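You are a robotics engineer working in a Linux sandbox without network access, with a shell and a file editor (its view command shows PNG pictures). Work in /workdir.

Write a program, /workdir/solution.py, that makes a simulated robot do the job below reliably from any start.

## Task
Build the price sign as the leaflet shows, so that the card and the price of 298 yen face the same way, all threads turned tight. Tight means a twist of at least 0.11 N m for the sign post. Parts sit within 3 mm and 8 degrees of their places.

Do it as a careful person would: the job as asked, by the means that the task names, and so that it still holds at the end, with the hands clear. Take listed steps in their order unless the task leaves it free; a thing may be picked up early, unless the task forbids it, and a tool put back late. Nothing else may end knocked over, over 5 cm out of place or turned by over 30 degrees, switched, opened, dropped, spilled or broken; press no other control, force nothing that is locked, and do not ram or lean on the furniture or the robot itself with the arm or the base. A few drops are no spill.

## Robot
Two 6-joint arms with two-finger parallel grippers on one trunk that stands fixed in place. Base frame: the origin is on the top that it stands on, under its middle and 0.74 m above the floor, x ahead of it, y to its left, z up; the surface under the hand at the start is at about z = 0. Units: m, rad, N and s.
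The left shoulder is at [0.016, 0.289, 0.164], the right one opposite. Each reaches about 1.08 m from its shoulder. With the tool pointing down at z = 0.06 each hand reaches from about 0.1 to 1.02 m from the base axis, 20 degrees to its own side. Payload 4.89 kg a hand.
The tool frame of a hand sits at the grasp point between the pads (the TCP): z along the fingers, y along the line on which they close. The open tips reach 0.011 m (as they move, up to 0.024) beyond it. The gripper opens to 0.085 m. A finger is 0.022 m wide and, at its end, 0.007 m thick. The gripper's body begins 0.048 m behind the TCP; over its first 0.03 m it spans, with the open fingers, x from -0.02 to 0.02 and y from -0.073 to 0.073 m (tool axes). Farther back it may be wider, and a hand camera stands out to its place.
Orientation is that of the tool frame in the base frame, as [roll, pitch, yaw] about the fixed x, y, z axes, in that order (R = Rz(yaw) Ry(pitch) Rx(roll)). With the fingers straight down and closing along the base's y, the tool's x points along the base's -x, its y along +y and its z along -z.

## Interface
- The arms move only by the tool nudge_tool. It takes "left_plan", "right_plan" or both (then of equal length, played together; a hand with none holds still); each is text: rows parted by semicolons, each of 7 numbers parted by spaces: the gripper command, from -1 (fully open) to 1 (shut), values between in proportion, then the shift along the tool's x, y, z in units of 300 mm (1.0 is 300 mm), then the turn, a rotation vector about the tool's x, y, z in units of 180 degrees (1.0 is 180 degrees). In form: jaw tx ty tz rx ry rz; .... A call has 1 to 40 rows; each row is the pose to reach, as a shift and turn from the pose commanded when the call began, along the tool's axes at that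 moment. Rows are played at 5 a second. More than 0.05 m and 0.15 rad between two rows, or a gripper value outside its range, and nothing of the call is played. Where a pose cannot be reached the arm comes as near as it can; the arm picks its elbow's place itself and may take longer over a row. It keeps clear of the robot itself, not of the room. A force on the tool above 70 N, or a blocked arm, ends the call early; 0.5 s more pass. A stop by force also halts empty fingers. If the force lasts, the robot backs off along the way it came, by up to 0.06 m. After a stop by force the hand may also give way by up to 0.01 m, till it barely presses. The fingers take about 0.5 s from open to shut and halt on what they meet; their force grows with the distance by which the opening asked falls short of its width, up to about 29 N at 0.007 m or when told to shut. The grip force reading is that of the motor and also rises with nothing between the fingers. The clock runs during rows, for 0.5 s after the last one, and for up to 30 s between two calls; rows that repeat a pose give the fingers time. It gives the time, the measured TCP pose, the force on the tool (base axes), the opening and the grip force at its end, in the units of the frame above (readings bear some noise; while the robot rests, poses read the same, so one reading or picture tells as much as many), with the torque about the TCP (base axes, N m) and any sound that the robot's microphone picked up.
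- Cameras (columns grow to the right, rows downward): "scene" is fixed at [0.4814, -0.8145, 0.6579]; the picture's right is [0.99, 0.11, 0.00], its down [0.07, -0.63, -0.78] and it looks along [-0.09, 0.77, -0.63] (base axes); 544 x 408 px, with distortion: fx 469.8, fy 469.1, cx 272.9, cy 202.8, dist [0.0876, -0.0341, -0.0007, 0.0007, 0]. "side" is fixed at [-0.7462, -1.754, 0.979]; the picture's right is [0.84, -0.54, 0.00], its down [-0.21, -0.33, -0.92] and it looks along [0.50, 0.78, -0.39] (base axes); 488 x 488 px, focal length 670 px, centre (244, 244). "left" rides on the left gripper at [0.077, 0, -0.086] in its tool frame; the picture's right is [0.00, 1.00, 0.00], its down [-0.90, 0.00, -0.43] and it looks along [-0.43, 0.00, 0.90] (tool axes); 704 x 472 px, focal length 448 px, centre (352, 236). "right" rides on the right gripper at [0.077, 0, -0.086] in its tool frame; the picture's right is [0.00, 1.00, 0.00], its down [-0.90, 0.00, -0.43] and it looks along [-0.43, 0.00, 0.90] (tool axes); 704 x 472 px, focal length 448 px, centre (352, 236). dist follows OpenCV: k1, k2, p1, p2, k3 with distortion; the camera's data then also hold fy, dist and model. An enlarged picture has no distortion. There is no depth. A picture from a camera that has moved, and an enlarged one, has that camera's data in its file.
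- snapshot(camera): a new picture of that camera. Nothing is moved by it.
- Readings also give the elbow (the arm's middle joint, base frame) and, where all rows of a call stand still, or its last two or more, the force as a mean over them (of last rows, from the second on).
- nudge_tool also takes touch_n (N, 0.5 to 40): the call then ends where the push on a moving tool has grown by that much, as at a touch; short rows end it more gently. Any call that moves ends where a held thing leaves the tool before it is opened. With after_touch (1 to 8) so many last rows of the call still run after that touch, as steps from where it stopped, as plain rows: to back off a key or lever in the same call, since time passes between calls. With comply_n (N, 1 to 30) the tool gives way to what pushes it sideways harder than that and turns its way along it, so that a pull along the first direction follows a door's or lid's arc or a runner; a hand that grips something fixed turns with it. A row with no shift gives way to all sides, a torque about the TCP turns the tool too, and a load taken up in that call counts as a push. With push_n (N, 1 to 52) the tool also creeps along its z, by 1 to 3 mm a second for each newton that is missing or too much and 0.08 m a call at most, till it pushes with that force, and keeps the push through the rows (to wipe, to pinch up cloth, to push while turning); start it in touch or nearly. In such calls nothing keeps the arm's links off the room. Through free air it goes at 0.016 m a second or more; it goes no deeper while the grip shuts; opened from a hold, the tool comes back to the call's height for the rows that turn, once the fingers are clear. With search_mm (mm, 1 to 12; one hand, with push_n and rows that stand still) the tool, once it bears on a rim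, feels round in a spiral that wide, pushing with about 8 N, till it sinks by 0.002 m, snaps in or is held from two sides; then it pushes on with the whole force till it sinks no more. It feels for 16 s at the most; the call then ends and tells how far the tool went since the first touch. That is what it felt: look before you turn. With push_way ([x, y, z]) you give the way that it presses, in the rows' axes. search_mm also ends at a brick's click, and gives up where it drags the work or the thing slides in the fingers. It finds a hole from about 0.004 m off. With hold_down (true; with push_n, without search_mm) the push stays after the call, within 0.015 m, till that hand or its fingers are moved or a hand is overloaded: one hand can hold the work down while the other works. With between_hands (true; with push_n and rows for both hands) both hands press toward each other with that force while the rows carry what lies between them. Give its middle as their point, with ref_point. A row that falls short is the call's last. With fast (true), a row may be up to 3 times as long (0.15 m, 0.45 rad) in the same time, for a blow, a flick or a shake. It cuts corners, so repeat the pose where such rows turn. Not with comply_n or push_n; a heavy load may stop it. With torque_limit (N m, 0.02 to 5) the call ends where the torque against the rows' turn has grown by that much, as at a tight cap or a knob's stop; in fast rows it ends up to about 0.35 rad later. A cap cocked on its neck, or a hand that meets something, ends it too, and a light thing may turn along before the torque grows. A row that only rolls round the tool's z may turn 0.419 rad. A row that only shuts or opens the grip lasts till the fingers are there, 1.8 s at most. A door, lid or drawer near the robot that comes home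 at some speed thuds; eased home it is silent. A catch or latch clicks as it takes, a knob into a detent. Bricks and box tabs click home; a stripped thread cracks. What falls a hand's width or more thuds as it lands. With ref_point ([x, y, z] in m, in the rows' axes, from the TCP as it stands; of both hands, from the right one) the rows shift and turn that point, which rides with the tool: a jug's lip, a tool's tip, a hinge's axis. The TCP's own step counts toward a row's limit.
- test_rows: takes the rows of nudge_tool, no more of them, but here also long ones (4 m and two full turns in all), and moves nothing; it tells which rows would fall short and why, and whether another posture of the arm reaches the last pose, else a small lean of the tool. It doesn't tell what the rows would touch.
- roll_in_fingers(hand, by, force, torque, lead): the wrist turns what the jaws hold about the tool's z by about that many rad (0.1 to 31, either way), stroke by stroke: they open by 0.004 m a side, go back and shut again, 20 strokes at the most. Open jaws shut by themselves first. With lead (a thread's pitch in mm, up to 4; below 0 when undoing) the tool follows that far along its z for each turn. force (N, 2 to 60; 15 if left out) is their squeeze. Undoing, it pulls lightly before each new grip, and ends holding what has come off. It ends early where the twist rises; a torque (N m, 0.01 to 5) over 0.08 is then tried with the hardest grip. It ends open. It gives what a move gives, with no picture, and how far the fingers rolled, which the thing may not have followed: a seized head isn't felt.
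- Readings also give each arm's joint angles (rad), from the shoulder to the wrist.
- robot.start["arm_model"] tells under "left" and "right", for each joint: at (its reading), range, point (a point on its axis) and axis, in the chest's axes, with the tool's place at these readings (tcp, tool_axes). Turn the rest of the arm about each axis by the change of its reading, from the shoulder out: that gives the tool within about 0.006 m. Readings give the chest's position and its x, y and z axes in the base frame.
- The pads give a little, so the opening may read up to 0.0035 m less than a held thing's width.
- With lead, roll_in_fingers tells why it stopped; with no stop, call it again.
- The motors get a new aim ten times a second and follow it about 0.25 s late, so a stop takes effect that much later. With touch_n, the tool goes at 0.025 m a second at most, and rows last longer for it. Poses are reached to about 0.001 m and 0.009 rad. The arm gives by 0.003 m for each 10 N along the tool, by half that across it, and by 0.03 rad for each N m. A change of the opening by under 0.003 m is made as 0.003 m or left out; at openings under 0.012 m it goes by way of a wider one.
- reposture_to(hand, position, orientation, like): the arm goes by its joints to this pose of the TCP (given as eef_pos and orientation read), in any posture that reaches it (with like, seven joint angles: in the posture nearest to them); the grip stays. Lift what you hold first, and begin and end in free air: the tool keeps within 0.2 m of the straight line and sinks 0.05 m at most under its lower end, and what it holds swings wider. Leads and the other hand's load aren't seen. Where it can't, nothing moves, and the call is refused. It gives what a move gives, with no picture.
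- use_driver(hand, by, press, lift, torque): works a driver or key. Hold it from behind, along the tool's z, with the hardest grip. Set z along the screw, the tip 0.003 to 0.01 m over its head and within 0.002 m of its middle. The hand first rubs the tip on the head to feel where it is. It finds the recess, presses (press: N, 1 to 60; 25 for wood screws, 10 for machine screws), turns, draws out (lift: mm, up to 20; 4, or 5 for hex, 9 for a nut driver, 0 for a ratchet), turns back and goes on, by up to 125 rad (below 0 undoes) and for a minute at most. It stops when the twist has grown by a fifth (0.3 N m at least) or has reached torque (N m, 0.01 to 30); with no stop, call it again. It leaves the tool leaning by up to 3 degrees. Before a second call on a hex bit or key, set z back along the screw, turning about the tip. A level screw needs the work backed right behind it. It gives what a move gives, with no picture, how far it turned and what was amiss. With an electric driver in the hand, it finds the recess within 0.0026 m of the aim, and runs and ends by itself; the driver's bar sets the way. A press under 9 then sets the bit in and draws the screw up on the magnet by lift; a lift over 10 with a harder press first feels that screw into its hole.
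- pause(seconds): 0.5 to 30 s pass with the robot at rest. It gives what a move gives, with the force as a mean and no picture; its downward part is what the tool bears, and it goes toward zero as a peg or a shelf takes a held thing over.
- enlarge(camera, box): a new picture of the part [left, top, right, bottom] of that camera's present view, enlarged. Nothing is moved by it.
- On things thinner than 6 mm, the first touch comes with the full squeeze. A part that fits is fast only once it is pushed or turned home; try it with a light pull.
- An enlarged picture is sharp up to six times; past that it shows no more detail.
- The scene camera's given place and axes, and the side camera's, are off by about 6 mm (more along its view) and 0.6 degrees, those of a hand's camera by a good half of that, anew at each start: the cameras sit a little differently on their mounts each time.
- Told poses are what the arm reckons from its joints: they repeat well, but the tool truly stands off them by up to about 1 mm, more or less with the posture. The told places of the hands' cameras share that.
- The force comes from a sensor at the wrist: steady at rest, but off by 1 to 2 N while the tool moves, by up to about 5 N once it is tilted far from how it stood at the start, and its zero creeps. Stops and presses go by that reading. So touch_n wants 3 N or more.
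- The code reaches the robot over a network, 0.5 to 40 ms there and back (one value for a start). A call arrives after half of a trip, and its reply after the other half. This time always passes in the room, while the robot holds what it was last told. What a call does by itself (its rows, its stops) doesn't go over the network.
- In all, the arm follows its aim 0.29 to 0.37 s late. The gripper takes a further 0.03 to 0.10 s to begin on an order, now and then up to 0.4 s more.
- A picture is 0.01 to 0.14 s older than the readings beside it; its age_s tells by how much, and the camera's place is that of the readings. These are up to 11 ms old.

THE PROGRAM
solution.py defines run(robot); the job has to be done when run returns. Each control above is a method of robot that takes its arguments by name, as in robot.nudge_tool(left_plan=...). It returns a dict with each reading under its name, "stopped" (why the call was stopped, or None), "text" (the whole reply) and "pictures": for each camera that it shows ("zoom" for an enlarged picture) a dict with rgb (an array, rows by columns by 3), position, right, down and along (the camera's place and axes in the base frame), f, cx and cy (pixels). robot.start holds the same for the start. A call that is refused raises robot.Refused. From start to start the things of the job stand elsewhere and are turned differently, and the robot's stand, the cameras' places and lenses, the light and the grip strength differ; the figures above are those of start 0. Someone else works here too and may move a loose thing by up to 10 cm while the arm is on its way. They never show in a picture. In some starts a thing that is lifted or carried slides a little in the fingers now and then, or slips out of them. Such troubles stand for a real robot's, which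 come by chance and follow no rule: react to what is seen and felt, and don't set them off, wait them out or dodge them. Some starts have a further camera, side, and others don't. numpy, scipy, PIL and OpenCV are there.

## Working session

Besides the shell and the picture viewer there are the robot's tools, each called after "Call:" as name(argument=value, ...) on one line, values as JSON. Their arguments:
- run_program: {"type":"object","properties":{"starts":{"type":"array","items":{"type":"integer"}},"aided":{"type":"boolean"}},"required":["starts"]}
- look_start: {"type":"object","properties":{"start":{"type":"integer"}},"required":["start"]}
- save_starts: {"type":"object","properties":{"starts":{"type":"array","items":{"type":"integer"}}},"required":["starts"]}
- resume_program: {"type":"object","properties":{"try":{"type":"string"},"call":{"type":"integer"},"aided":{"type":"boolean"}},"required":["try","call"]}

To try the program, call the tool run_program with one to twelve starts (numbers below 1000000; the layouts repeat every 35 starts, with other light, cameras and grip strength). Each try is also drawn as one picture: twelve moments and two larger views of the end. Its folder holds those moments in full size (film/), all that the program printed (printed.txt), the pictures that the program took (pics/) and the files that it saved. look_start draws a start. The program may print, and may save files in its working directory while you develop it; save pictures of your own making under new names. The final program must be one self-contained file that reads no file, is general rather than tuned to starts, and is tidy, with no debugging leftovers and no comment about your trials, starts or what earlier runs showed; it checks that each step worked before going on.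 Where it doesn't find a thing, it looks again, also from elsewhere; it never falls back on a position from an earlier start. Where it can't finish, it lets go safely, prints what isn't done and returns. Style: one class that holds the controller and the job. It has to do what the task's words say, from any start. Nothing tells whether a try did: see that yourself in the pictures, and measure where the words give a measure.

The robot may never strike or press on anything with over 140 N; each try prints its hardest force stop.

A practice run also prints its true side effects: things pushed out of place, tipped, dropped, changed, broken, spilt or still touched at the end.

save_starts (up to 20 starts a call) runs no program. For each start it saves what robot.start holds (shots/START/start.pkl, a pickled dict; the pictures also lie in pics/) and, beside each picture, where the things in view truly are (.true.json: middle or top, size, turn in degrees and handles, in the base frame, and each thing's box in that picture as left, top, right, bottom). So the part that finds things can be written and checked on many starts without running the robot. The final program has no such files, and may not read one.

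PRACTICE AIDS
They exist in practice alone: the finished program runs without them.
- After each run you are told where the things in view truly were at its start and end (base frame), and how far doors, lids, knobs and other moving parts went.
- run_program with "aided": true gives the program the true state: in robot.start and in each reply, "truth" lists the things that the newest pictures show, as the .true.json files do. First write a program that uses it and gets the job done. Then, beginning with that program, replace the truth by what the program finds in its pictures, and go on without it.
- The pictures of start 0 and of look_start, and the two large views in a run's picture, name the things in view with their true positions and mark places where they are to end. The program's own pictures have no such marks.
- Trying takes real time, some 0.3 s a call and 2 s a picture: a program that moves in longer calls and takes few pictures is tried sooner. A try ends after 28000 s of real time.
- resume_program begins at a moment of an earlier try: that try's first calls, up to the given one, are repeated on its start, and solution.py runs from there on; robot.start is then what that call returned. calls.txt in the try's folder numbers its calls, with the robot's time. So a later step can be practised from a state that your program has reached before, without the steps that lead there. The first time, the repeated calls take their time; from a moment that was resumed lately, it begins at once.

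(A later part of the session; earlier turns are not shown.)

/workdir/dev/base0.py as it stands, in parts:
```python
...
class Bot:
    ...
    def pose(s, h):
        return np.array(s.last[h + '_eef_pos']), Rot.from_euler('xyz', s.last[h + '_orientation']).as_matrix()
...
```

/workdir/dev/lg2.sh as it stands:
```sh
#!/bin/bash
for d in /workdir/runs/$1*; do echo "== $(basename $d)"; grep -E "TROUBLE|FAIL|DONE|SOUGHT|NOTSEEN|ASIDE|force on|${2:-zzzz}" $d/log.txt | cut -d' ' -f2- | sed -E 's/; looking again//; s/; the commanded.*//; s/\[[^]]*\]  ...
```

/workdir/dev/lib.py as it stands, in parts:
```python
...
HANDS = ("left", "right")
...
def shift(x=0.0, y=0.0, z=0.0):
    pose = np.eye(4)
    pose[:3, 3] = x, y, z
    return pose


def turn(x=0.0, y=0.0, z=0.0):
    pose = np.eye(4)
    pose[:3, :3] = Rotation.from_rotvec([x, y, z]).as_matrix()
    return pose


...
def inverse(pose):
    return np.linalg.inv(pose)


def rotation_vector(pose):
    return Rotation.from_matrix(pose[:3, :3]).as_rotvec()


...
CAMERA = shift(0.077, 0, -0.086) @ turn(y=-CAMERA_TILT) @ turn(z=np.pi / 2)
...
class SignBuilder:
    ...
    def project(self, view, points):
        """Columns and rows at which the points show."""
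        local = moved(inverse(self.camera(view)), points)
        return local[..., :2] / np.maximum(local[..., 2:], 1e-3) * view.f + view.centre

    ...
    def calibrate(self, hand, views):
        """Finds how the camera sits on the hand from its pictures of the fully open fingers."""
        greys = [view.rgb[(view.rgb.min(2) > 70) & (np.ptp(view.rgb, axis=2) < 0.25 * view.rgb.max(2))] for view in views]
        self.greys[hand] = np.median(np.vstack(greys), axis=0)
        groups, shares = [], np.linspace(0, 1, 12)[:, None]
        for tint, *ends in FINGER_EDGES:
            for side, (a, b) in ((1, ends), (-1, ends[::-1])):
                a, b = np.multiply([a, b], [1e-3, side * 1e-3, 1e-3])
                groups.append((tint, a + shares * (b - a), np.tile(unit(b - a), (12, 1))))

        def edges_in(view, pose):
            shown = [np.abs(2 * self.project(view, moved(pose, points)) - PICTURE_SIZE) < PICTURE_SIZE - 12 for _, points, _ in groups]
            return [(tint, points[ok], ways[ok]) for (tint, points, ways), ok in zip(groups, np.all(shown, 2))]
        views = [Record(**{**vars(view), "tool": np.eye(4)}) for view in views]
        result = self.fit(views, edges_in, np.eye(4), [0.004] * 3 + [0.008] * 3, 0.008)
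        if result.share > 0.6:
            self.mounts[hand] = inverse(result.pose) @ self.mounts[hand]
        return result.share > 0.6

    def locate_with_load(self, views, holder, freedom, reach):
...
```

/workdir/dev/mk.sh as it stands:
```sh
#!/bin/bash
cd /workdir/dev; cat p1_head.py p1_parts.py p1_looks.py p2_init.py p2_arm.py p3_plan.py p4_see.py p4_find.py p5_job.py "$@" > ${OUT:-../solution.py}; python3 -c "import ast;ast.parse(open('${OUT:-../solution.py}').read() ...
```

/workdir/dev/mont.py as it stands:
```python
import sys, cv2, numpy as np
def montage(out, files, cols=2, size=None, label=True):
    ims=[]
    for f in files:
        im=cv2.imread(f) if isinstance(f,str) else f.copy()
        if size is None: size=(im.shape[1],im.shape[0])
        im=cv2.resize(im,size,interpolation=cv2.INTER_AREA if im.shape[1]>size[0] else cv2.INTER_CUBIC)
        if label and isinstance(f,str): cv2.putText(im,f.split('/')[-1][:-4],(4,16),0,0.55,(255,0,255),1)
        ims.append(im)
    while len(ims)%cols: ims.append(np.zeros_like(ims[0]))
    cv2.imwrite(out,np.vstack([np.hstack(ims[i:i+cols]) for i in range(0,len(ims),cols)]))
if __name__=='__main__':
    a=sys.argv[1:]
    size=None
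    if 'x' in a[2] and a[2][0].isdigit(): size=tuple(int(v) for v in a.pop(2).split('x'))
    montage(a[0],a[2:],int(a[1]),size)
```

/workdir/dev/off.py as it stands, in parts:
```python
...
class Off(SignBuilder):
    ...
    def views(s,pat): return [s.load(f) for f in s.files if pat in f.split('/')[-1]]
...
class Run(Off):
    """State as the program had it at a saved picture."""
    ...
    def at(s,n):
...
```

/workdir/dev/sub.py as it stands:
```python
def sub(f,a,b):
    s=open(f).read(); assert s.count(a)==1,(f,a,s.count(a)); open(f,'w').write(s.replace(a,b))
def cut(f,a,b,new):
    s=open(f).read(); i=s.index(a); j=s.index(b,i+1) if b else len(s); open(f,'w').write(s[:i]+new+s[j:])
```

```bash
cd /workdir/dev; cat x_log.py; cat off.py; ls ../runs/029_start141; cat ../runs/029_start141/log.txt | cut -c1-200
```

```text
import pickle, traceback, time
NAMES = {'sign foot': 'foot', 'sign post': 'post', 'black price rail': 'black rail', 'red card rail': 'red rail', 'two tile': 'tile 2', 'nine tile': 'tile 9', 'eight tile': 'tile 8', 'five tile': 'tile 5',
         'yen tile': 'tile yen', 'spacer tube': 'tube', 'red end cap': 'cap', 'croquette card': 'card', 'orange offer flag': 'flag', 'peg block': 'peg block', 'tile rack': 'tile rack', 'card rack': 'card rack', 'price sign leaflet': 'leaflet'}
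def true_thing(t):
    name = NAMES.get(t['name'])
    if name is None: return None
    pose = flat(*t['centre'][:2], t['foot_top_z'][0], np.radians(t['yaw']))
    if name == 'leaflet': pose = pose @ shift(y=-0.0965)
    return Record(name=name, kind='tile' if name.startswith('tile ') and name != 'tile rack' else name, pose=pose, seat=None, holder=None, grip=None, tilt=t['tilt'], centre=np.array(t['centre']))
def mm(v): return '[' + ' '.join('%.1f' % (a * 1000) for a in np.ravel(v)) + ']'
class Spy:
    def __init__(s, robot): s.r = robot; s.start = robot.start; s.truth = []; s.n = 0; s.Refused = robot.Refused
    def __getattr__(s, name):
        def call(**k):
            out = getattr(s.r, name)(**k); s.n += 1
            if name in ('snapshot', 'enlarge'): s.truth = out.get('truth') or []
            s.last = out
            return out
        return call
class Logged(SignBuilder):
    def __init__(self, robot):
        super().__init__(Spy(robot)); self.n = 0; self.logf = open('log.txt', 'w'); self.tag = 'survey'
    def log(self, *a): print('%.0f c%d v%d' % (self.reading['clock'], self.robot.n, self.n - 1), *a, file=self.logf, flush=True)
    def true(self, kind, pose): return min([t for t in map(true_thing, self.robot.truth) if t and t.kind == kind], key=lambda t: np.linalg.norm((t.pose - pose)[:3, 3]), default=None)
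    def err(self, kind, pose):
        t = self.true(kind, pose)
        return '' if t is None else 'true-est %s tilt %s' % (mm(pose[:3, :3].T @ (t.centre - moved(pose, [0, 0, self.corners(kind)[:, 2].max() / 2]))), t.tilt)
    def picture(self, hand, window=None):
        v = super().picture(hand, window); name = 'v%03d_%s' % (self.n, self.tag.replace(' ', '')); self.n += 1
        cv2.imwrite(name + '.png', v.rgb[:, :, ::-1].astype(np.uint8))
        strip = lambda t: {k: (vars(x) if k == 'pinch' and x else getattr(x, 'name', 1) if isinstance(x, Record) else x) for k, x in vars(t).items() if k != 'first'}
        pickle.dump(dict(hand=hand, tool=v.tool, f=v.f, cx=v.centre[0] + .5, cy=v.centre[1] + .5, opening=self.opening(hand), other_opening=self.opening(OTHER[hand]), aims={h: self.tool(h) for h in HANDS},
            things=[strip(t) for t in self.things], held=self.held[self.busy] and strip(self.held[self.busy]), busy=self.busy, truth=self.robot.truth, mounts=self.mounts, greys=self.greys), open(name + '.pkl', 'wb'))
        return v
    def tagged(self, tag, f, *a):
        old, self.tag = self.tag, tag
        try: return f(*a)
        finally: self.tag = old
    def fit(self, *a, **k):
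        self.last = super().fit(*a, **k); self.fits.append(self.last); return self.last
    fits = []
    def shares(self):
        s = ' '.join('%.2f/%d' % (f.share, f.count) for f in self.fits[-3:]); self.fits = []; return s
    def search(self, views, kind, *a):
        out = super().search(views, kind, *a); self.shares()
        not self.sign and (not out or out[0].share < 0.75 - 0.25 * (kind == 'leaflet')) and self.log('  search', kind, len(views), [('%.2f/%.2f' % (f.score, f.share), f.pose[:2, 3].round(3).tolist()) for f in out[:2]]); return out
    def read(self, parts):
        self.tagged('read', super().read, parts); self.log('read', self.shares(), [round(float(p.print.mean()), 2) for p in parts])
        pickle.dump([p.print for p in parts], open('print_%s.pk' % parts[0].kind, 'wb'))
    def seek(self, thing, places=()):
        self.log('SEEK', thing.name); was = thing.pose
        self.tagged(thing.name + '_seek', super().seek, thing, places); self.shares()
        self.log('SOUGHT', thing.name, was[:3, 3].round(3), '->', thing.pose[:3, 3].round(3), 'up %.2f' % thing.pose[2, 2], 'on', thing.holder and thing.holder.name, self.err(thing.kind, thing.pose))
    def sightings(self, views, thing, *a):
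        t = time.process_time(); out = list(super().sightings(views, thing, *a)); self.fits = []
        self.log('  sight', len(views), '%.0fs' % (time.process_time() - t), [('%.2f/%d' % (f.rating, f.count), f.pose[:3, 3].round(3).tolist(), round(f.pose[2, 2], 2)) for f in sorted(out, key=lambda f: -f.rating * (f.count > 25))[:1]]); return out
    def straighten(self, h, tool):
        self.tagged('straight', super().straighten, h, tool); self.log('  STRAIGHT', self.shares(), self.err('card', self.the('card').pose))
    def look_at_part(self, h, part):
        was = part.pose; self.fits = []; ok = self.tagged(part.name + '_look', super().look_at_part, h, part)
        self.log('  look', 'ok' if ok else 'NOTSEEN', self.shares(), mm((inverse(was) @ part.pose)[:2, 3]), self.err(part.kind, part.pose)); return ok
    def take(self, part, target): return self.tagged(part.name + '_first', super().take, part, target)
    def put(self, h, place): return self.tagged(self.held[h].name + '_held', super().put, h, place)
    def find_load(self, view, h):
        part = self.held[h]; f = super().find_load(view, h); c = inverse(part.grip) @ f.grip; self.fits = []
        self.log('  load' if view.hand == h else '  side', '%.2f/%d' % (f.share, f.count), mm(c[[0, 2], 3]), '%.1fdeg' % np.degrees(rotation_vector(c)[1]), self.err(part.kind, self.tool(h) @ f.grip)); return f
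    def second_look(self, h, place, final):
        n = self.n; self.tagged(self.held[h].name + '_side', super().second_look, h, place, final)
        if n == self.n: self.log('  NO SIDE VIEW')
    def feel_in(self, h):
        t = self.tool(h); super().feel_in(h); self.log('  FELT', mm((self.tool(h) - t)[:3, 3]), str(self.reading['stopped'])[29:90])
    def insert(self, h, goal, entry):
        ok = super().insert(h, goal, entry)
        if not ok: self.log('  INSERT FAILED')
        return ok
    def confirm(self, views, holder):
        was = holder.pose; ok = super().confirm(views, holder); f = self.last; self.fits = []
        self.log('  confirm', holder.name, 'ok' if ok else 'NO', '%.2f/%d w%.2f' % (f.share, f.count, f.worst), 'doubt', mm(f.doubt[:2]), mm((inverse(was) @ f.pose)[:2, 3]), self.err(holder.kind, f.pose)); return ok
    def seek_holder(self, holder, views):
        self.log('SEEKHOLDER', holder.name); self.tagged('holder', super().seek_holder, holder, views)
    def choose_grasp(self, part, goal, stops, tries, least):
        way = super().choose_grasp(part, goal, stops, tries, least)
        way and tries > 3 and self.log('grasp', part.name, way.hand, 'tilt %.0f' % np.degrees(np.arccos(-way.grip[2, 2].clip(-1, 1))), 'w%.0f lean %.0f' % (way.pinch.width * 1000, np.degrees(np.arccos(-way.tool[2, 2].clip(-1, 1)))), 'gap %.3f' % way.gap, 'direct' if way.direct else 'ASIDE'); return way
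    def play(self, hand, poses, **options):
        stopped = super().play(hand, poses, **options)
        if stopped and 'as much as was asked' not in stopped and 'search_mm' not in options: self.log('  STOP', stopped[:110])
        sound = {k: v for k, v in self.reading.items() if 'sound' in k or 'heard' in k or 'mic' in k}
        if sound: self.log('  SOUND', sound)
        return stopped
    def lower(self, h, goal, force):
        left = super().lower(h, goal, force); self.log('  lowered', force, 'left %.1f' % (left * 1000), '' if self.reading['stopped'] else 'NOSTOP'); return left
    def mean_twist(self, h, post, count):
        t = super().mean_twist(h, post, count); self.tw.append(t); return t
    def tighten(self, post):
        self.tw = []
        try: self.tagged('tight', super().tighten, post)
        finally: self.log('  tight', self.busy, ' '.join('%.2f' % (t - self.tw[0]) for t in self.tw[1:][-6:]))
    def locate_with_load(self, *a):
        f = super().locate_with_load(*a)
        if self.tag == 'tight': self.log('  footcheck %.2f/%d' % (f.share, f.count), mm((inverse(a[1].pose) @ f.pose)[:2, 3]))
        return f
    def run_down(self, h):
        z = self.tool(h)[2, 3]; super().run_down(h); self.log('  rundown', mm(self.tool(h)[2, 3] - z), self.reading['stopped'][:60])
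    def check_seat(self, h, part):
        self.fits = []
        try: self.tagged(part.name + '_after', super().check_seat, h, part)
        finally: f = self.last; self.log('  SEAT', part.name, self.shares(), mm((inverse(part.pose) @ f.pose)[:3, 3]), self.err(part.kind, part.pose))
    def put_down(self, h): self.log('  PUTDOWN'); super().put_down(h)
def run(robot):
    b = Logged(robot); show = print
    globals()['print'] = lambda *a, **k: show(*a, **k) if k else b.log('TROUBLE' if 'is built' not in a[0] else 'BUILT', *a)
    try: b.build(); b.log('DONE cpu %.0f' % time.process_time())
    except Exception:
        b.log('FAIL', traceback.format_exc().splitlines()[-1], [l.split(', in ')[-1] + l.split('line')[1].split(',')[0] for l in traceback.format_exc().splitlines() if ', in ' in l])
        robot.pause(seconds=1); b.tag = 'fail'; b.picture(b.busy)
"""Offline harness: rebuilds views from saved pictures."""
import sys,pickle,glob,time; sys.path[:0]=['/workdir/dev']
from lib import *
from mont import montage
np.set_printoptions(precision=2,suppress=True,linewidth=220)
RUNS=sorted(glob.glob('/workdir/runs/013_*'))+[d for d in sorted(glob.glob('/workdir/runs/016_*')) if not d.endswith('start1')]
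class Off(SignBuilder):
    def __init__(s,d,cal=True):
        s.d=d; s.mounts=dict.fromkeys(HANDS,CAMERA); s.greys=dict.fromkeys(HANDS,np.full(3,140.)); s.things=[]; s.held=dict.fromkeys(HANDS); s.sign=None
        s.files=[f for f in sorted(glob.glob(d+'/v*.pkl')) if 'hand' in pickle.load(open(f,'rb'))]
        if cal:
            import os
            if cal!='new' and os.path.exists(d+'/cal.pk'): s.mounts,s.greys=pickle.load(open(d+'/cal.pk','rb')); return
            vs=[s.load(f) for f in s.files if 'survey' in f or 'fing' in f]
            s.cal={h:s.calibrate(h,[v for v in vs if v.hand==h]) for h in HANDS}
            pickle.dump((s.mounts,s.greys),open(d+'/cal.pk','wb'))
    def tool(s,h): return s.p['tool'] if h==s.p['hand'] else s.p['aims'][h]
    def opening(s,h): return s.p['opening'] if h==s.p['hand'] else s.p.get('other_opening',0.085)
    def load(s,f):
        s.p=p=pickle.load(open(f,'rb')); p['rgb']=cv2.imread(f[:-4]+'.png')[:,:,::-1]
        h=p['hand']; v=s.view_from(h,p['tool'],p['aims'][OTHER[h]],p['opening']); v.rgb=p['rgb'].astype(np.float32); v.f=p['f']; v.centre=np.array([p['cx'],p['cy']])-0.5; v.p=p; v.name=f.split('/')[-1][:-4]; v.truth=[t for t in map(true_thing,p['truth'] or []) if t]; return v
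    def views(s,pat): return [s.load(f) for f in s.files if pat in f.split('/')[-1]]
    def draw(s,v,kind,pose,things=(),im=None,col=(0,255,0),k=2):
        if im is None: im=cv2.resize(v.rgb[:,:,::-1].astype(np.uint8),None,fx=k,fy=k,interpolation=cv2.INTER_CUBIC)
        for tint,pts,ways in s.edges(v,kind,pose,list(things)):
            for u in s.project(v,moved(pose,pts)): cv2.circle(im,tuple(int(a) for a in ((u+0.5)*k-0.5)*16),16,col,-1,cv2.LINE_AA,4)
        return im
class Run(Off):
    """State as the program had it at a saved picture."""
    def __init__(s,d): super().__init__(d if '/' in d else '/workdir/runs/'+d,cal=False)
    def at(s,n):
        v=s.load([f for f in s.files if '/v%03d_'%n in f][0]); p=v.p; s.mounts,s.greys=p['mounts'],p['greys']
        s.things=[Record(**t) for t in p['things']]
        for t in s.things:
            t.is_read=True; t.home=None
            t.pinch=Record(**t.pinch) if getattr(t,'pinch',None) else PINCHES.get(t.kind,[None])[0]
            t.holder=next((x for x in s.things if x.name==t.holder),None) if t.holder else None
        s.held=dict.fromkeys(HANDS); s.part=None
        if p['held']: s.part=s.held[p['busy']]=min([t for t in s.things if t.name==p['held']['name']],key=lambda t:np.abs(t.pose-p['held']['pose']).sum())
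        s.sign=s.things[0] if s.things else None; return v
    def get(s,name): return [t for t in s.things if t.name==name][0]
    def show(s,v,things,k=1,box=None,poses={}):
        im=None
        for t in things: im=s.draw(v,t.kind,poses.get(t.name,t.pose),[x for x in s.things if x is not t],im,k=k)
        if im is None: im=cv2.resize(v.rgb[:,:,::-1].astype(np.uint8),None,fx=k,fy=k)
        cv2.putText(im,v.name,(4,16),0,0.55,(255,0,255),1); return im
calls.txt
film
film.png
log.txt
pics
printed.txt
solution.py
v000_survey.pkl
v000_survey.png
v001_survey.pkl
v001_survey.png
v002_survey.pkl
v002_survey.png
v003_survey.pkl
v003_survey.png
v004_survey.pkl
v004_survey.png
v005_survey.pkl
v005_survey.png
v006_survey.pkl
v006_survey.png
v007_survey.pkl
v007_survey.png
v008_survey.pkl
v008_survey.png
v009_survey.pkl
v009_survey.png
v010_survey.pkl
v010_survey.png
v011_survey.pkl
v011_survey.png
v012_survey.pkl
v012_survey.png
v013_survey.pkl
v013_survey.png
v014_survey.pkl
v014_survey.png
v015_survey.pkl
v015_survey.png
34 c28 v15 TROUBLE Giving up: the left camera does not show its fingers as it should.
39 c29 v15 TROUBLE Not done: post, post, black rail, tile 2, tile 9, tile 8, tile yen, tube, tube, red rail, cap, cap, card, flag.
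39 c29 v15 DONE cpu 3
```

```bash
cd /workdir/dev; OUT=lib.py ./mk.sh x_log.py; cat mont.py; cat > t40.py <<'E'
from off import *
o=Off('/workdir/runs/029_start141',cal=False)
vs=o.views('survey')
res=[]
class L(Off):
    def fit(s,*a,**k):
        s.r=super().fit(*a,**k); s.a=a; return s.r
o=L('/workdir/runs/029_start141',cal=False)
ims=[]
for h in HANDS:
    w=[v for v in vs if v.hand==h]
    print(h,o.calibrate(h,w),o.r.share,o.r.count,o.r.pose[:3,3]*1000,np.degrees(rotation_vector(o.r.pose)),o.greys[h],[round(v.p['opening'],4) for v in w])
w=[v for v in vs if v.hand=='left']
import cv2
ims=[v.rgb[:,:,::-1].astype(np.uint8) for v in w]
ims=[cv2.resize(i,(470,315)) for i in ims[:6]]
cv2.imwrite('m1.png',np.vstack([np.hstack(ims[:3]),np.hstack(ims[3:6])]))
E
rm -f m1.png; python t40.py
```

```text
import sys, cv2, numpy as np
def montage(out, files, cols=2, size=None, label=True):
    ims=[]
    for f in files:
        im=cv2.imread(f) if isinstance(f,str) else f.copy()
        if size is None: size=(im.shape[1],im.shape[0])
        im=cv2.resize(im,size,interpolation=cv2.INTER_AREA if im.shape[1]>size[0] else cv2.INTER_CUBIC)
        if label and isinstance(f,str): cv2.putText(im,f.split('/')[-1][:-4],(4,16),0,0.55,(255,0,255),1)
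        ims.append(im)
    while len(ims)%cols: ims.append(np.zeros_like(ims[0]))
    cv2.imwrite(out,np.vstack([np.hstack(ims[i:i+cols]) for i in range(0,len(ims),cols)]))
if __name__=='__main__':
    a=sys.argv[1:]
    size=None
    if 'x' in a[2] and a[2][0].isdigit(): size=tuple(int(v) for v in a.pop(2).split('x'))
    montage(a[0],a[2:],int(a[1]),size)
left False 0.2881944444444444 860.0 [-3.88  0.84  6.69] [-0.13  0.31  0.59] [167. 173. 179.] [0.0851, 0.0851, 0.0851, 0.0851, 0.0851, 0.0851, 0.0851, 0.0851]
right True 0.9203703703703694 840.0 [ 0.93 -3.49 -0.65] [ 0.09 -0.11 -0.17] [157. 163. 167.] [0.0851, 0.0851, 0.0851, 0.0851, 0.0851, 0.0851, 0.0851, 0.0851]
```

View /workdir/dev/m1.png

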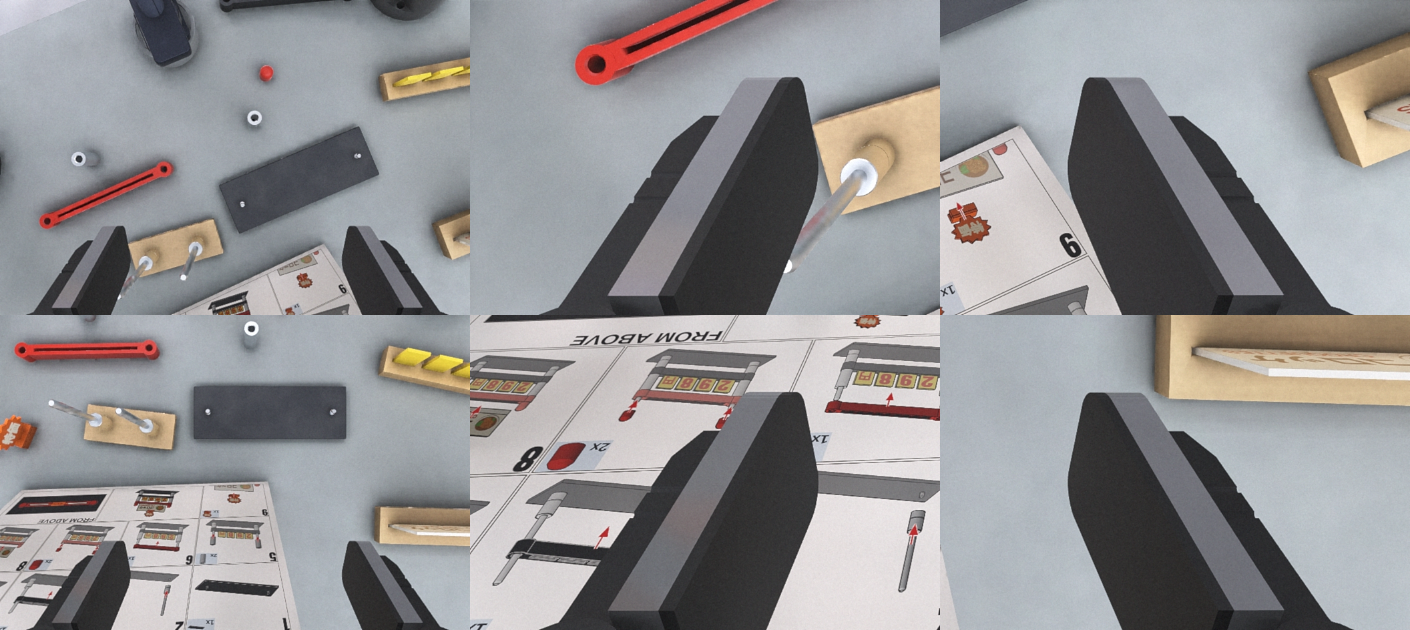

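```bash
cd /workdir/dev; cat > t40.py <<'E'
from off import *
class L(Off):
    def fit(s,views,edges_in,pose,freedom,reach,*a):
        s.rs=[super(L,s).fit(views,edges_in,g,freedom,r) for g,r in s.guesses]; s.r=max(s.rs,key=lambda r:r.share); return s.r
L.guesses=[(np.eye(4),0.008),(np.eye(4),0.004)]+[(shift(*(0.004*sg*np.eye(3)[k])),0.006) for k in range(3) for sg in (1,-1)]
o=L('/workdir/runs/029_start141',cal=False)
vs=o.views('survey')
for h in HANDS:
    w=[v for v in vs if v.hand==h]
    t=time.time(); o.calibrate(h,w); print(time.time()-t)
    for r in o.rs: print(h,'%.2f'%r.share,r.pose[:3,3]*1000,np.degrees(rotation_vector(r.pose)))
E
python t40.py
```

```text
2.966641426086426
left 0.29 [-3.88  0.84  6.69] [-0.13  0.31  0.59]
left 0.29 [-3.83  0.79  6.7 ] [0.01 0.46 0.58]
left 0.18 [ 2.96 -3.23  0.09] [ 0.63  0.96 -0.79]
left 1.00 [-4.03  0.6  -5.55] [ 0.19 -0.23  0.2 ]
left 0.28 [-0.58  3.49  0.45] [0.04 0.6  1.91]
left 0.29 [ 1.6  -1.69 -3.35] [-2.04  2.39  0.56]
left 0.29 [-3.84  0.77  6.77] [0.03 0.44 0.54]
left 1.00 [-4.03  0.6  -5.55] [ 0.19 -0.23  0.2 ]
3.004662036895752
right 0.92 [ 0.93 -3.49 -0.65] [ 0.09 -0.11 -0.17]
right 0.58 [-2.57 -0.33  4.1 ] [2.12 3.44 1.36]
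right 0.92 [ 0.93 -3.49 -0.65] [ 0.09 -0.11 -0.17]
right 0.56 [-2.66 -0.97  2.62] [ 2.2   2.8  -0.15]
right 0.25 [-0.84  0.95  3.54] [-2.13 -0.87  1.54]
right 0.92 [ 0.93 -3.49 -0.65] [ 0.09 -0.11 -0.17]
right 0.92 [ 0.93 -3.49 -0.65] [ 0.09 -0.11 -0.17]
right 0.92 [ 0.93 -3.49 -0.65] [ 0.09 -0.11 -0.17]
```

```bash
cd /workdir/dev; python - <<'E'
from sub import *
sub('p4_see.py','''        result = self.fit(views, edges_in, np.eye(4), [0.004] * 3 + [0.008] * 3, 0.008)
        if result.share > 0.6:
            self.mounts[hand] = inverse(result.pose) @ self.mounts[hand]
        return result.share > 0.6
''','''        fits = []
        for guess in sorted(product((0, 0.0045, -0.0045, 0.009, -0.009), repeat=3), key=np.linalg.norm)[:57]:
            fits.append(self.fit(views, edges_in, shift(*guess), [0.004] * 3 + [0.008] * 3, 0.006))
            if fits[-1].share > 0.85:
                break
        result = max(fits, key=lambda fit: fit.share)
        if result.share > 0.6:
            self.mounts[hand] = inverse(result.pose) @ self.mounts[hand]
        return result.share > 0.6
''')
E
OUT=lib.py ./mk.sh x_log.py
cat > t41.py <<'E'
from off import *
import sys
class L(Off):
    n=0
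    def fit(s,*a,**k):
        s.n+=1; r=super().fit(*a,**k); s.best=max(s.best,r.share); return r
rng=np.random.default_rng(int(sys.argv[1]))
ds=sorted(glob.glob('/workdir/runs/02[5-9]_*'))[int(sys.argv[1])::2]
offs=[]
for d in ds:
    o=L(d,cal=False); o.files=o.files[:16]
    vs=o.views('survey')
    out=[]
    for h in HANDS:
        w=[v for v in vs if v.hand==h][:8]
        o.n=0;o.best=0; o.mounts[h]=CAMERA; o.calibrate(h,w); m=o.mounts[h]; n0,b0=o.n,o.best
        off=(m@inverse(CAMERA)); offs.append(np.r_[(m-CAMERA)[:3,3]*1000,np.degrees(rotation_vector(off))])
        o.mounts[h]=shift(*rng.normal(0,0.0045,3))@m@turn(*rng.normal(0,0.006,3)); o.n=0;o.best=0; ok=o.calibrate(h,w)
        e=inverse(m)@o.mounts[h]
        out.append('%d:%.2f | %d:%.2f e%.1fmm %.2fdeg'%(n0,b0,o.n,o.best,np.linalg.norm(e[:3,3])*1000,np.degrees(np.linalg.norm(rotation_vector(e)))))
    print(d[-12:],*out,sep='   ',flush=True)
print(np.std(offs,0),np.abs(offs).max(0))
E
(python t41.py 0 > o0.txt &  python t41.py 1 > o1.txt; wait); cat o0.txt o1.txt
```

```text
s/025_start1   1:0.97 | 1:0.97 e0.0mm 0.01deg   1:0.95 | 4:0.95 e0.0mm 0.01deg
/025_start16   1:0.98 | 17:0.98 e0.0mm 0.00deg   1:0.95 | 1:0.95 e0.0mm 0.01deg
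/025_start21   1:0.97 | 1:0.97 e0.0mm 0.01deg   1:0.94 | 1:0.94 e0.0mm 0.01deg
/025_start29   1:0.98 | 1:0.98 e0.0mm 0.01deg   1:0.94 | 4:0.94 e0.0mm 0.01deg
/025_start33   1:0.94 | 8:0.94 e0.0mm 0.01deg   1:0.93 | 1:0.93 e0.0mm 0.00deg
s/025_start4   1:0.94 | 1:0.94 e0.0mm 0.00deg   1:0.94 | 8:0.94 e0.0mm 0.01deg
s/026_start1   1:0.96 | 2:0.96 e0.0mm 0.01deg   1:0.94 | 4:0.94 e0.0mm 0.00deg
/026_start16   1:0.98 | 1:0.98 e0.0mm 0.01deg   1:0.96 | 4:0.96 e0.0mm 0.00deg
/026_start20   1:0.95 | 1:0.95 e0.0mm 0.00deg   1:0.96 | 1:0.96 e0.0mm 0.00deg
/026_start34   1:0.95 | 9:0.95 e0.0mm 0.01deg   1:0.93 | 2:0.93 e0.0mm 0.01deg
s/026_start7   1:0.95 | 4:0.95 e0.0mm 0.01deg   1:0.94 | 3:0.94 e0.0mm 0.01deg
s/027_start0   1:0.99 | 4:0.99 e0.0mm 0.01deg   1:0.96 | 18:0.96 e0.0mm 0.00deg
/027_start12   1:0.96 | 1:0.96 e0.0mm 0.00deg   1:0.94 | 1:0.94 e0.0mm 0.01deg
/027_start16   1:0.98 | 1:0.98 e0.0mm 0.01deg   1:0.95 | 1:0.95 e0.0mm 0.01deg
/027_start20   1:0.95 | 14:0.95 e0.0mm 0.01deg   1:0.96 | 1:0.96 e0.0mm 0.01deg
s/027_start5   1:0.97 | 1:0.97 e0.0mm 0.00deg   1:0.96 | 1:0.96 e0.0mm 0.01deg
028_start107   1:0.99 | 1:0.99 e0.0mm 0.02deg   1:0.94 | 1:0.94 e0.0mm 0.02deg
028_start112   1:0.95 | 1:0.95 e0.0mm 0.00deg   1:0.93 | 21:0.93 e0.0mm 0.01deg
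028_start119   1:0.98 | 1:0.98 e0.0mm 0.01deg   1:0.92 | 1:0.92 e0.0mm 0.01deg
028_start124   1:0.97 | 1:0.97 e0.0mm 0.01deg   2:0.96 | 27:0.96 e0.0mm 0.02deg
028_start129   1:0.98 | 2:0.98 e0.0mm 0.01deg   1:0.95 | 30:0.95 e0.0mm 0.01deg
028_start133   1:0.98 | 5:0.98 e0.0mm 0.01deg   1:0.97 | 18:0.97 e0.0mm 0.00deg
029_start141   3:1.00 | 1:1.00 e0.0mm 0.00deg   1:0.92 | 14:0.92 e0.0mm 0.01deg
029_start144   1:0.94 | 1:0.94 e0.0mm 0.01deg   1:0.93 | 7:0.93 e0.0mm 0.00deg
029_start149   1:0.95 | 3:0.95 e0.0mm 0.01deg   1:0.91 | 1:0.91 e0.0mm 0.01deg
029_start153   1:0.98 | 1:0.98 e0.0mm 0.01deg   1:0.95 | 1:0.95 e0.0mm 0.00deg
029_start157   1:0.98 | 10:0.98 e0.0mm 0.00deg   1:0.94 | 1:0.94 e0.0mm 0.01deg
029_start165   1:0.95 | 1:0.95 e0.0mm 0.01deg   1:0.97 | 5:0.97 e0.0mm 0.00deg
[2.17 1.91 3.09 0.19 0.2  0.22] [5.2  4.37 6.64 0.39 0.59 0.53]
/025_start11   1:0.98 | 1:0.98 e0.0mm 0.01deg   1:0.93 | 1:0.93 e0.0mm 0.01deg
/025_start20   1:0.94 | 1:0.94 e0.0mm 0.00deg   1:0.96 | 1:0.96 e0.0mm 0.01deg
/025_start23   1:0.94 | 27:0.94 e0.0mm 0.00deg   1:0.96 | 15:0.96 e0.0mm 0.01deg
/025_start30   1:0.92 | 5:0.92 e0.0mm 0.00deg   1:0.90 | 1:0.90 e0.0mm 0.00deg
/025_start34   1:0.95 | 4:0.95 e0.0mm 0.01deg   1:0.93 | 5:0.93 e0.0mm 0.01deg
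s/025_start6   1:0.96 | 1:0.96 e0.0mm 0.01deg   1:0.95 | 1:0.86 e0.0mm 0.02deg
/026_start13   1:0.96 | 1:0.96 e0.0mm 0.00deg   1:0.95 | 1:0.95 e0.0mm 0.01deg
s/026_start2   1:0.97 | 1:0.97 e0.0mm 0.01deg   1:0.95 | 1:0.95 e0.0mm 0.01deg
/026_start30   1:0.92 | 1:0.92 e0.0mm 0.01deg   1:0.90 | 1:0.90 e0.0mm 0.01deg
s/026_start4   1:0.95 | 6:0.95 e0.0mm 0.00deg   1:0.94 | 1:0.94 e0.0mm 0.00deg
s/026_start9   1:0.94 | 5:0.94 e0.1mm 0.03deg   1:0.94 | 3:0.94 e0.0mm 0.01deg
/027_start10   1:1.00 | 1:1.00 e0.0mm 0.00deg   1:0.95 | 1:0.95 e0.0mm 0.01deg
/027_start15   1:0.94 | 1:0.94 e0.0mm 0.01deg   1:0.95 | 3:0.95 e0.0mm 0.01deg
/027_start18   1:0.93 | 17:0.93 e0.0mm 0.01deg   1:0.96 | 1:0.96 e0.0mm 0.01deg
/027_start30   1:0.92 | 1:0.92 e0.0mm 0.00deg   1:0.90 | 7:0.90 e0.0mm 0.01deg
s/027_start8   1:0.97 | 1:0.97 e0.0mm 0.01deg   4:0.97 | 7:0.97 e0.0mm 0.01deg
028_start108   1:0.96 | 31:0.96 e0.0mm 0.01deg   1:0.96 | 10:0.96 e0.0mm 0.01deg
028_start114   1:0.94 | 1:0.94 e0.0mm 0.01deg   1:0.93 | 1:0.94 e0.0mm 0.00deg
028_start122   1:0.98 | 1:0.98 e0.0mm 0.01deg   1:0.94 | 1:0.94 e0.0mm 0.01deg
028_start127   1:0.90 | 1:0.90 e0.0mm 0.01deg   1:0.91 | 1:0.91 e0.0mm 0.00deg
028_start131   1:0.94 | 1:0.94 e0.0mm 0.02deg   1:0.94 | 3:0.94 e0.0mm 0.00deg
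028_start136   1:0.98 | 1:0.98 e0.0mm 0.01deg   1:0.93 | 1:0.93 e0.0mm 0.00deg
029_start142   1:0.97 | 1:0.97 e0.0mm 0.02deg   1:0.95 | 1:0.95 e0.0mm 0.01deg
029_start146   1:0.95 | 1:0.95 e0.0mm 0.01deg   4:0.92 | 1:0.92 e0.0mm 0.00deg
029_start151   1:0.98 | 3:0.98 e0.0mm 0.01deg   1:0.93 | 1:0.93 e0.0mm 0.02deg
029_start155   1:0.92 | 1:0.92 e0.0mm 0.01deg   1:0.94 | 2:0.94 e0.0mm 0.01deg
029_start160   1:0.93 | 1:0.93 e0.0mm 0.01deg   1:0.94 | 4:0.94 e0.0mm 0.00deg
029_start172   1:0.95 | 1:0.95 e0.0mm 0.00deg   1:0.96 | 1:0.96 e0.0mm 0.01deg
[2.65 1.86 3.5  0.18 0.19 0.2 ] [6.23 4.68 8.01 0.38 0.41 0.56]
```

```bash
cd /workdir/dev; for s in 144 149 155 151 157; do N=22 ./lg2.sh 029_start$s "DROP"; done; cat x_drop.py
```

```text
== 029_start144
v19 ! post: DROPPED row 13 from 0.12
v32 ! post: the post is nowhere to be seen
v37 SOUGHT post -> [0.4   0.093 0.02 ] up -0.11 te [-1.4 -0.2 0.1] tilt 96
v37 grasp post left tilt 54 w22 lean 42 gap -0.001 ASIDE
v41 grasp post left tilt 54 w10 lean 39 gap 0.021 ASIDE
v66 ! tile 9: DROPPED row 2 from 0.04
v69 SOUGHT tile 9 -> [0.297 0.297 0.002] up 0.00 te [-0.5 -0.5 0.3] tilt 90
v70 grasp tile 9 right tilt 54 w36 lean 36 gap 0.014 ASIDE
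v86 ! tile yen: DROPPED row 7 from 0.20
v88 SOUGHT tile yen -> [0.236 0.542 0.006] up 1.00 on tile rack te [-0.4 -0.7 0.0] tilt 1
v99 ! tube: NGT  the held thing left the tool
v101 SOUGHT tube -> [ 0.352 -0.349  0.011] up 0.00 te [0.0 0.3 -0.5] tilt 90
v108 ! red rail: DROPPED row 5 from 0.15
v121 ! red rail: the red rail is nowhere to be seen
v134 ! red rail: the red rail is nowhere to be seen
v147 ! red rail: the red rail is nowhere to be seen
v159 SOUGHT red rail -> [ 0.264 -0.025  0.   ] up 1.00 te [0.3 -0.5 2.0] tilt 90
v160   look NOTSEEN 0.22/99 [0.0 0.0] te [0.3 -0.5 2.0] tilt 90
v172 ! red rail: the red rail is nowhere to be seen
v178 SOUGHT red rail -> [ 0.264 -0.024  0.   ] up 1.00 te [0.8 0.2 2.0] tilt 90
v179   look NOTSEEN 0.22/99 [0.0 0.0] te [0.8 0.2 2.0] tilt 90
v191 ! red rail: the red rail is nowhere to be seen
== 029_start149
v29 ! black rail: DROPPED row 3 from 0.12
v31 SOUGHT black rail -> [0.16  0.252 0.   ] up 1.00 te [-0.8 0.1 0.0] tilt 0
v38 ! tile 2: DROPPED row 10 from 0.25
v41 SOUGHT tile 2 -> [ 0.364  0.539 -0.   ] up 0.03 te [-0.8 -2.2 -0.4] tilt 90
v42 grasp tile 2 left tilt 90 w56 lean 2 gap 0.011 ASIDE
v46 grasp tile 2 left tilt 54 w36 lean 36 gap 0.022 ASIDE
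v61 ! tile 8: DROPPED row 5 from 0.22
v63 SOUGHT tile 8 -> [0.311 0.379 0.006] up 1.00 on tile rack te [0.6 2.6 -0.0] tilt 3
v74 ! tube: DROPPED row 3 from 0.14
v76 SOUGHT tube -> [0.19  0.088 0.011] up 0.00 te [0.0 -0.2 0.5] tilt 90
v80   INSERT FAILED
v89 ! red rail: NGT  the held thing left the tool
v95 SOUGHT red rail -> [ 0.214 -0.056  0.   ] up 1.00 te [-0.4 0.4 2.0] tilt 90
v96   look NOTSEEN 0.20/98 [-0.0 -0.0] te [-0.4 0.4 2.0] tilt 90
v98 SOUGHT red rail -> [ 0.215 -0.057  0.   ] up 1.00 te [-0.4 -0.6 2.0] tilt 90
v99   look NOTSEEN 0.20/98 [0.0 0.0] te [-0.4 -0.6 2.0] tilt 90
v103 SOUGHT red rail -> [ 0.214 -0.056  0.   ] up 1.00 te [-0.2 -0.5 2.0] tilt 90
v104   look NOTSEEN 0.25/92 [0.0 0.0] te [-0.2 -0.5 2.0] tilt 90
v116 ! red rail: the red rail is nowhere to be seen
v129 ! red rail: the red rail is nowhere to be seen
v142 ! red rail: the red rail is nowhere to be seen
v155 ! red rail: the red rail is nowhere to be seen
== 029_start155
v30 ! black rail: DROPPED row 7 from 0.18
v43 ! black rail: the black rail is nowhere to be seen
v50 SOUGHT black rail -> [0.196 0.224 0.   ] up 1.00 te [-1.0 0.2 2.0] tilt 90
v51   look NOTSEEN 0.28/102 [-0.0 0.0] te [-1.0 0.2 2.0] tilt 90
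v55 SOUGHT black rail -> [0.196 0.225 0.   ] up 1.00 te [-0.7 -0.1 2.0] tilt 90
v56   look NOTSEEN 0.44/99 [0.0 0.0] te [-0.7 -0.1 2.0] tilt 90
v59 SOUGHT black rail -> [0.195 0.226 0.   ] up 1.00 te [0.8 -0.7 2.0] tilt 90
v60   look NOTSEEN 0.43/99 [0.0 0.0] te [0.8 -0.7 2.0] tilt 90
v63 SOUGHT black rail -> [0.195 0.225 0.   ] up 1.00 te [-0.1 -0.5 2.0] tilt 90
v64   look NOTSEEN 0.25/98 [0.0 0.0] te [-0.1 -0.5 2.0] tilt 90
v67 SOUGHT black rail -> [0.195 0.226 0.   ] up 1.00 te [0.2 -0.7 2.0] tilt 90
v67 grasp black rail right tilt 24 w17 lean 24 gap 0.025 ASIDE
v68   look NOTSEEN 0.39/92 [0.0 0.0] te [0.2 -0.7 2.0] tilt 90
v70 SOUGHT black rail -> [0.195 0.225 0.   ] up 1.00 te [-0.3 -0.3 2.0] tilt 90
v70 ! black rail: the black rail is never where it was seen
v72 SOUGHT black rail -> [0.195 0.226 0.   ] up 1.00 te [0.3 -0.9 2.0] tilt 90
v72 grasp black rail left tilt 0 w17 lean 0 gap 0.017 ASIDE
v73   look NOTSEEN 0.32/82 [-0.0 0.0] te [0.3 -0.9 2.0] tilt 90
v85 ! black rail: the black rail is nowhere to be seen
v98 ! black rail: the black rail is nowhere to be seen
v111 ! black rail: the black rail is nowhere to be seen
v124 ! black rail: the black rail is nowhere to be seen
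== 029_start151
v30 ! black rail: DROPPED row 3 from 0.16
v32 SOUGHT black rail -> [ 0.249 -0.01   0.   ] up 1.00 te [0.2 -0.7 0.0] tilt 0
v43 ! tile 9: DROPPED row 9 from 0.20
v46 SOUGHT tile 9 -> [0.267 0.097 0.002] up 0.00 te [0.8 -0.5 -0.6] tilt 90
v47 grasp tile 9 left tilt 54 w36 lean 36 gap 0.016 ASIDE
v61 grasp tile yen left tilt 126 w36 lean 54 gap -0.003 ASIDE
v64 ! tile yen: DROPPED row 6 from 0.17
v77 ! tile yen: the tile yen is nowhere to be seen
v90 ! tile yen: the tile yen is nowhere to be seen
v92 SOUGHT tile yen -> [0.193 0.332 0.021] up 0.34 te [7.7 -11.1 10.3] tilt 45
v94 grasp tile yen left tilt 90 w56 lean 37 gap 0.012 ASIDE
v95   look NOTSEEN 0.05/60 [0.0 0.0] te [-7.7 -11.1 -10.3] tilt 45
v108 ! tile yen: the tile yen is nowhere to be seen
v121 ! tile yen: the tile yen is nowhere to be seen
v124 SOUGHT tile yen -> [0.224 0.277 0.004] up 0.99 te [-37.1 0.2 6.3] tilt 3
v127 grasp tile yen left tilt 162 w5 lean 11 gap 0.005 ASIDE
v128   look NOTSEEN 0.16/27 [0.0 0.0] te [-37.1 -0.2 -6.3] tilt 3
v131 SOUGHT tile yen -> [0.225 0.376 0.051] up -0.29 te [-2.7 -0.7 -1.4] tilt 45
v137 ! tile yen: the print on the tile cannot be read
v150 ! tile yen: the tile yen is nowhere to be seen
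v163 ! tile yen: the tile yen is nowhere to be seen
v165 SOUGHT tile yen -> [0.223 0.159 0.015] up 0.80 te [-115.7 -1.2 83.0] tilt 3
== 029_start157
v19 ! post: DROPPED row 11 from 0.12
v23 SOUGHT post -> [0.363 0.103 0.013] up -0.05 te [-0.9 -0.8 0.5] tilt 91
v23 grasp post left tilt 54 w22 lean 39 gap 0.008 ASIDE
v39 ! black rail: NGT  the held thing left the tool
v41 SOUGHT black rail -> [0.058 0.218 0.   ] up 1.00 te [-0.3 0.3 0.0] tilt 0
v48 ! tile 2: DROPPED row 8 from 0.19
v51 SOUGHT tile 2 -> [0.338 0.314 0.01 ] up 0.24 te [0.3 2.3 -1.0] tilt 75
v52 grasp tile 2 left tilt 90 w56 lean 15 gap 0.005 ASIDE
v54   STOP stopped in row 1 (left hand): the force on the tool passed its limit at 70 N (the readings are from afte
v54 ! tile 2: the tile 2 is not between the fingers
v56 SOUGHT tile 2 -> [0.362 0.32  0.002] up 0.00 te [-0.7 -0.5 -0.1] tilt 90
v57 grasp tile 2 left tilt 90 w36 lean 0 gap 0.007 ASIDE
v61 grasp tile 2 left tilt 54 w36 lean 36 gap 0.019 ASIDE
v63 ! tile 2: NGT  the held thing left the tool
v65 SOUGHT tile 2 -> [0.391 0.351 0.002] up 0.00 te [0.3 -0.5 0.1] tilt 90
v66 grasp tile 2 left tilt 54 w36 lean 36 gap 0.007 ASIDE
v69 ! tile 2: NGT  the held thing left the tool
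v72 SOUGHT tile 2 -> [0.416 0.264 0.002] up 0.00 te [-0.5 -0.5 0.8] tilt 90
v73 grasp tile 2 left tilt 90 w36 lean 0 gap 0.007 ASIDE
v77 grasp tile 2 left tilt 54 w36 lean 36 gap 0.016 ASIDE
v83 grasp tile 2 left tilt 144 w36 lean 36 gap 0.012 ASIDE
v87 grasp tile 2 left tilt 54 w36 lean 36 gap 0.011 ASIDE
class Dropper(Logged):
    todo = (); armed = False
    def survey(self):
        super().survey(); seed = int(self.things[1].pose[0, 3] * 1e6); self.rng = np.random.default_rng(seed)
        self.todo = [str(self.rng.choice(x)) for x in (['post', 'post', 'black rail'], ['tile 2', 'tile 9'], ['tile 8', 'tile yen'], ['tube', 'red rail', 'tube'], ['cap', 'flag', 'flag'])]
    def take(self, part, target):
        out = super().take(part, target)
        if part.name in self.todo: self.todo.remove(part.name); self.armed = True
        return out
    def travel(self, hand, goal):
        if not (self.armed and self.held[hand]): return super().travel(hand, goal)
        self.armed = False; poses = self.way_to(hand, goal); k = int(self.rng.integers(2, min(14, len(poses) - 2))); part = self.held[hand]
        back = inverse(self.aim[hand]); self.set_opening(hand, part.pinch.width + 0.01)
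        rows = [[1.0 if i < k else self.jaw[hand], *(back @ p)[:3, 3] / 0.3, *rotation_vector(back @ p) / np.pi] for i, p in enumerate(poses[:k + 2])]
        reply = self.robot.nudge_tool(**{hand + '_plan': '; '.join(' '.join('%.6f' % v for v in r) for r in rows)})
        self.aim[hand] = poses[k + 1]; self.keep_reading(hand, reply); self.play(hand, [self.aim[hand]] * 2)
        raise Trouble('DROPPED row %d from %.2f' % (k, part.pose[2, 3]))
Logged = Dropper
```

```bash
cd /workdir/dev; grep -n "card" ../runs/029_start157/log.txt | cut -c1-190 | sed -n 1,14p; grep -l "card: .*left the tool\|card: .*not between" ../runs/*/log.txt; cat > t42.py <<'E'
from off import *
ims=[]
for r,n in (('029_start144',160),('029_start144',159),('029_start155',51),('029_start155',50),('029_start155',55),('029_start149',95)):
    R=Run(r); v=R.at(n); t=[t for t in v.truth if 'rail' in t.kind and t.tilt>80][0]
    c=R.project(v,t.centre[None])[0].astype(int); im=v.rgb[:,:,::-1].astype(np.uint8)
    im=cv2.getRectSubPix(im,(400,268),(float(c[0]),float(c[1]))); ims.append(im)
montage('m1.png',ims,3,(500,335))
E
rm -f m1.png; python t42.py
```

```text
285:1873 c644 v161 grasp card left tilt 0 w4 lean 0 gap 0.033 direct
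306:2044 c699 v172 TROUBLE card: the card does not go into its place
307:2052 c704 v174   confirm card rack NO 0.81/62 w0.61 doubt [2.0 0.1] [-0.0 -1.3] true-est [-0.0 -0.1 0.0] tilt 0
308:2055 c706 v175   confirm card rack ok 0.81/166 w0.55 doubt [0.2 0.1] [-0.3 -1.4] true-est [0.3 -0.1 0.0] tilt 0
309:2058 c708 v176   confirm card rack NO 0.77/62 w0.55 doubt [2.0 0.1] [-0.0 0.2] true-est [0.3 -0.3 0.0] tilt 0
312:2085 c721 v177 SEEK card
313:2085 c721 v177 SEEKHOLDER card rack
314:2090 c723 v178   confirm card rack NO 0.65/98 w0.00 doubt [0.1 0.2] [0.1 0.8] true-est [0.1 -0.9 0.0] tilt 0
315:2090 c723 v178   confirm card rack NO 0.52/62 w0.03 doubt [0.2 0.9] [-0.0 -0.7] true-est [0.9 -17.3 0.0] tilt 0
316:2097 c725 v179   confirm card rack ok 0.74/189 w0.50 doubt [0.1 0.1] [-0.7 -0.5] true-est [1.0 0.5 0.0] tilt 0
318:2097 c725 v179 SOUGHT card [0.491 0.357 0.006] -> [0.491 0.358 0.006] up 1.00 on card rack true-est [0.1 -1.5 0.0] tilt 3
319:2097 c725 v179 grasp card left tilt 0 w4 lean 0 gap 0.033 direct
340:2266 c780 v190 TROUBLE card: the card does not go into its place
343:2274 c785 v191 SEEK card
```

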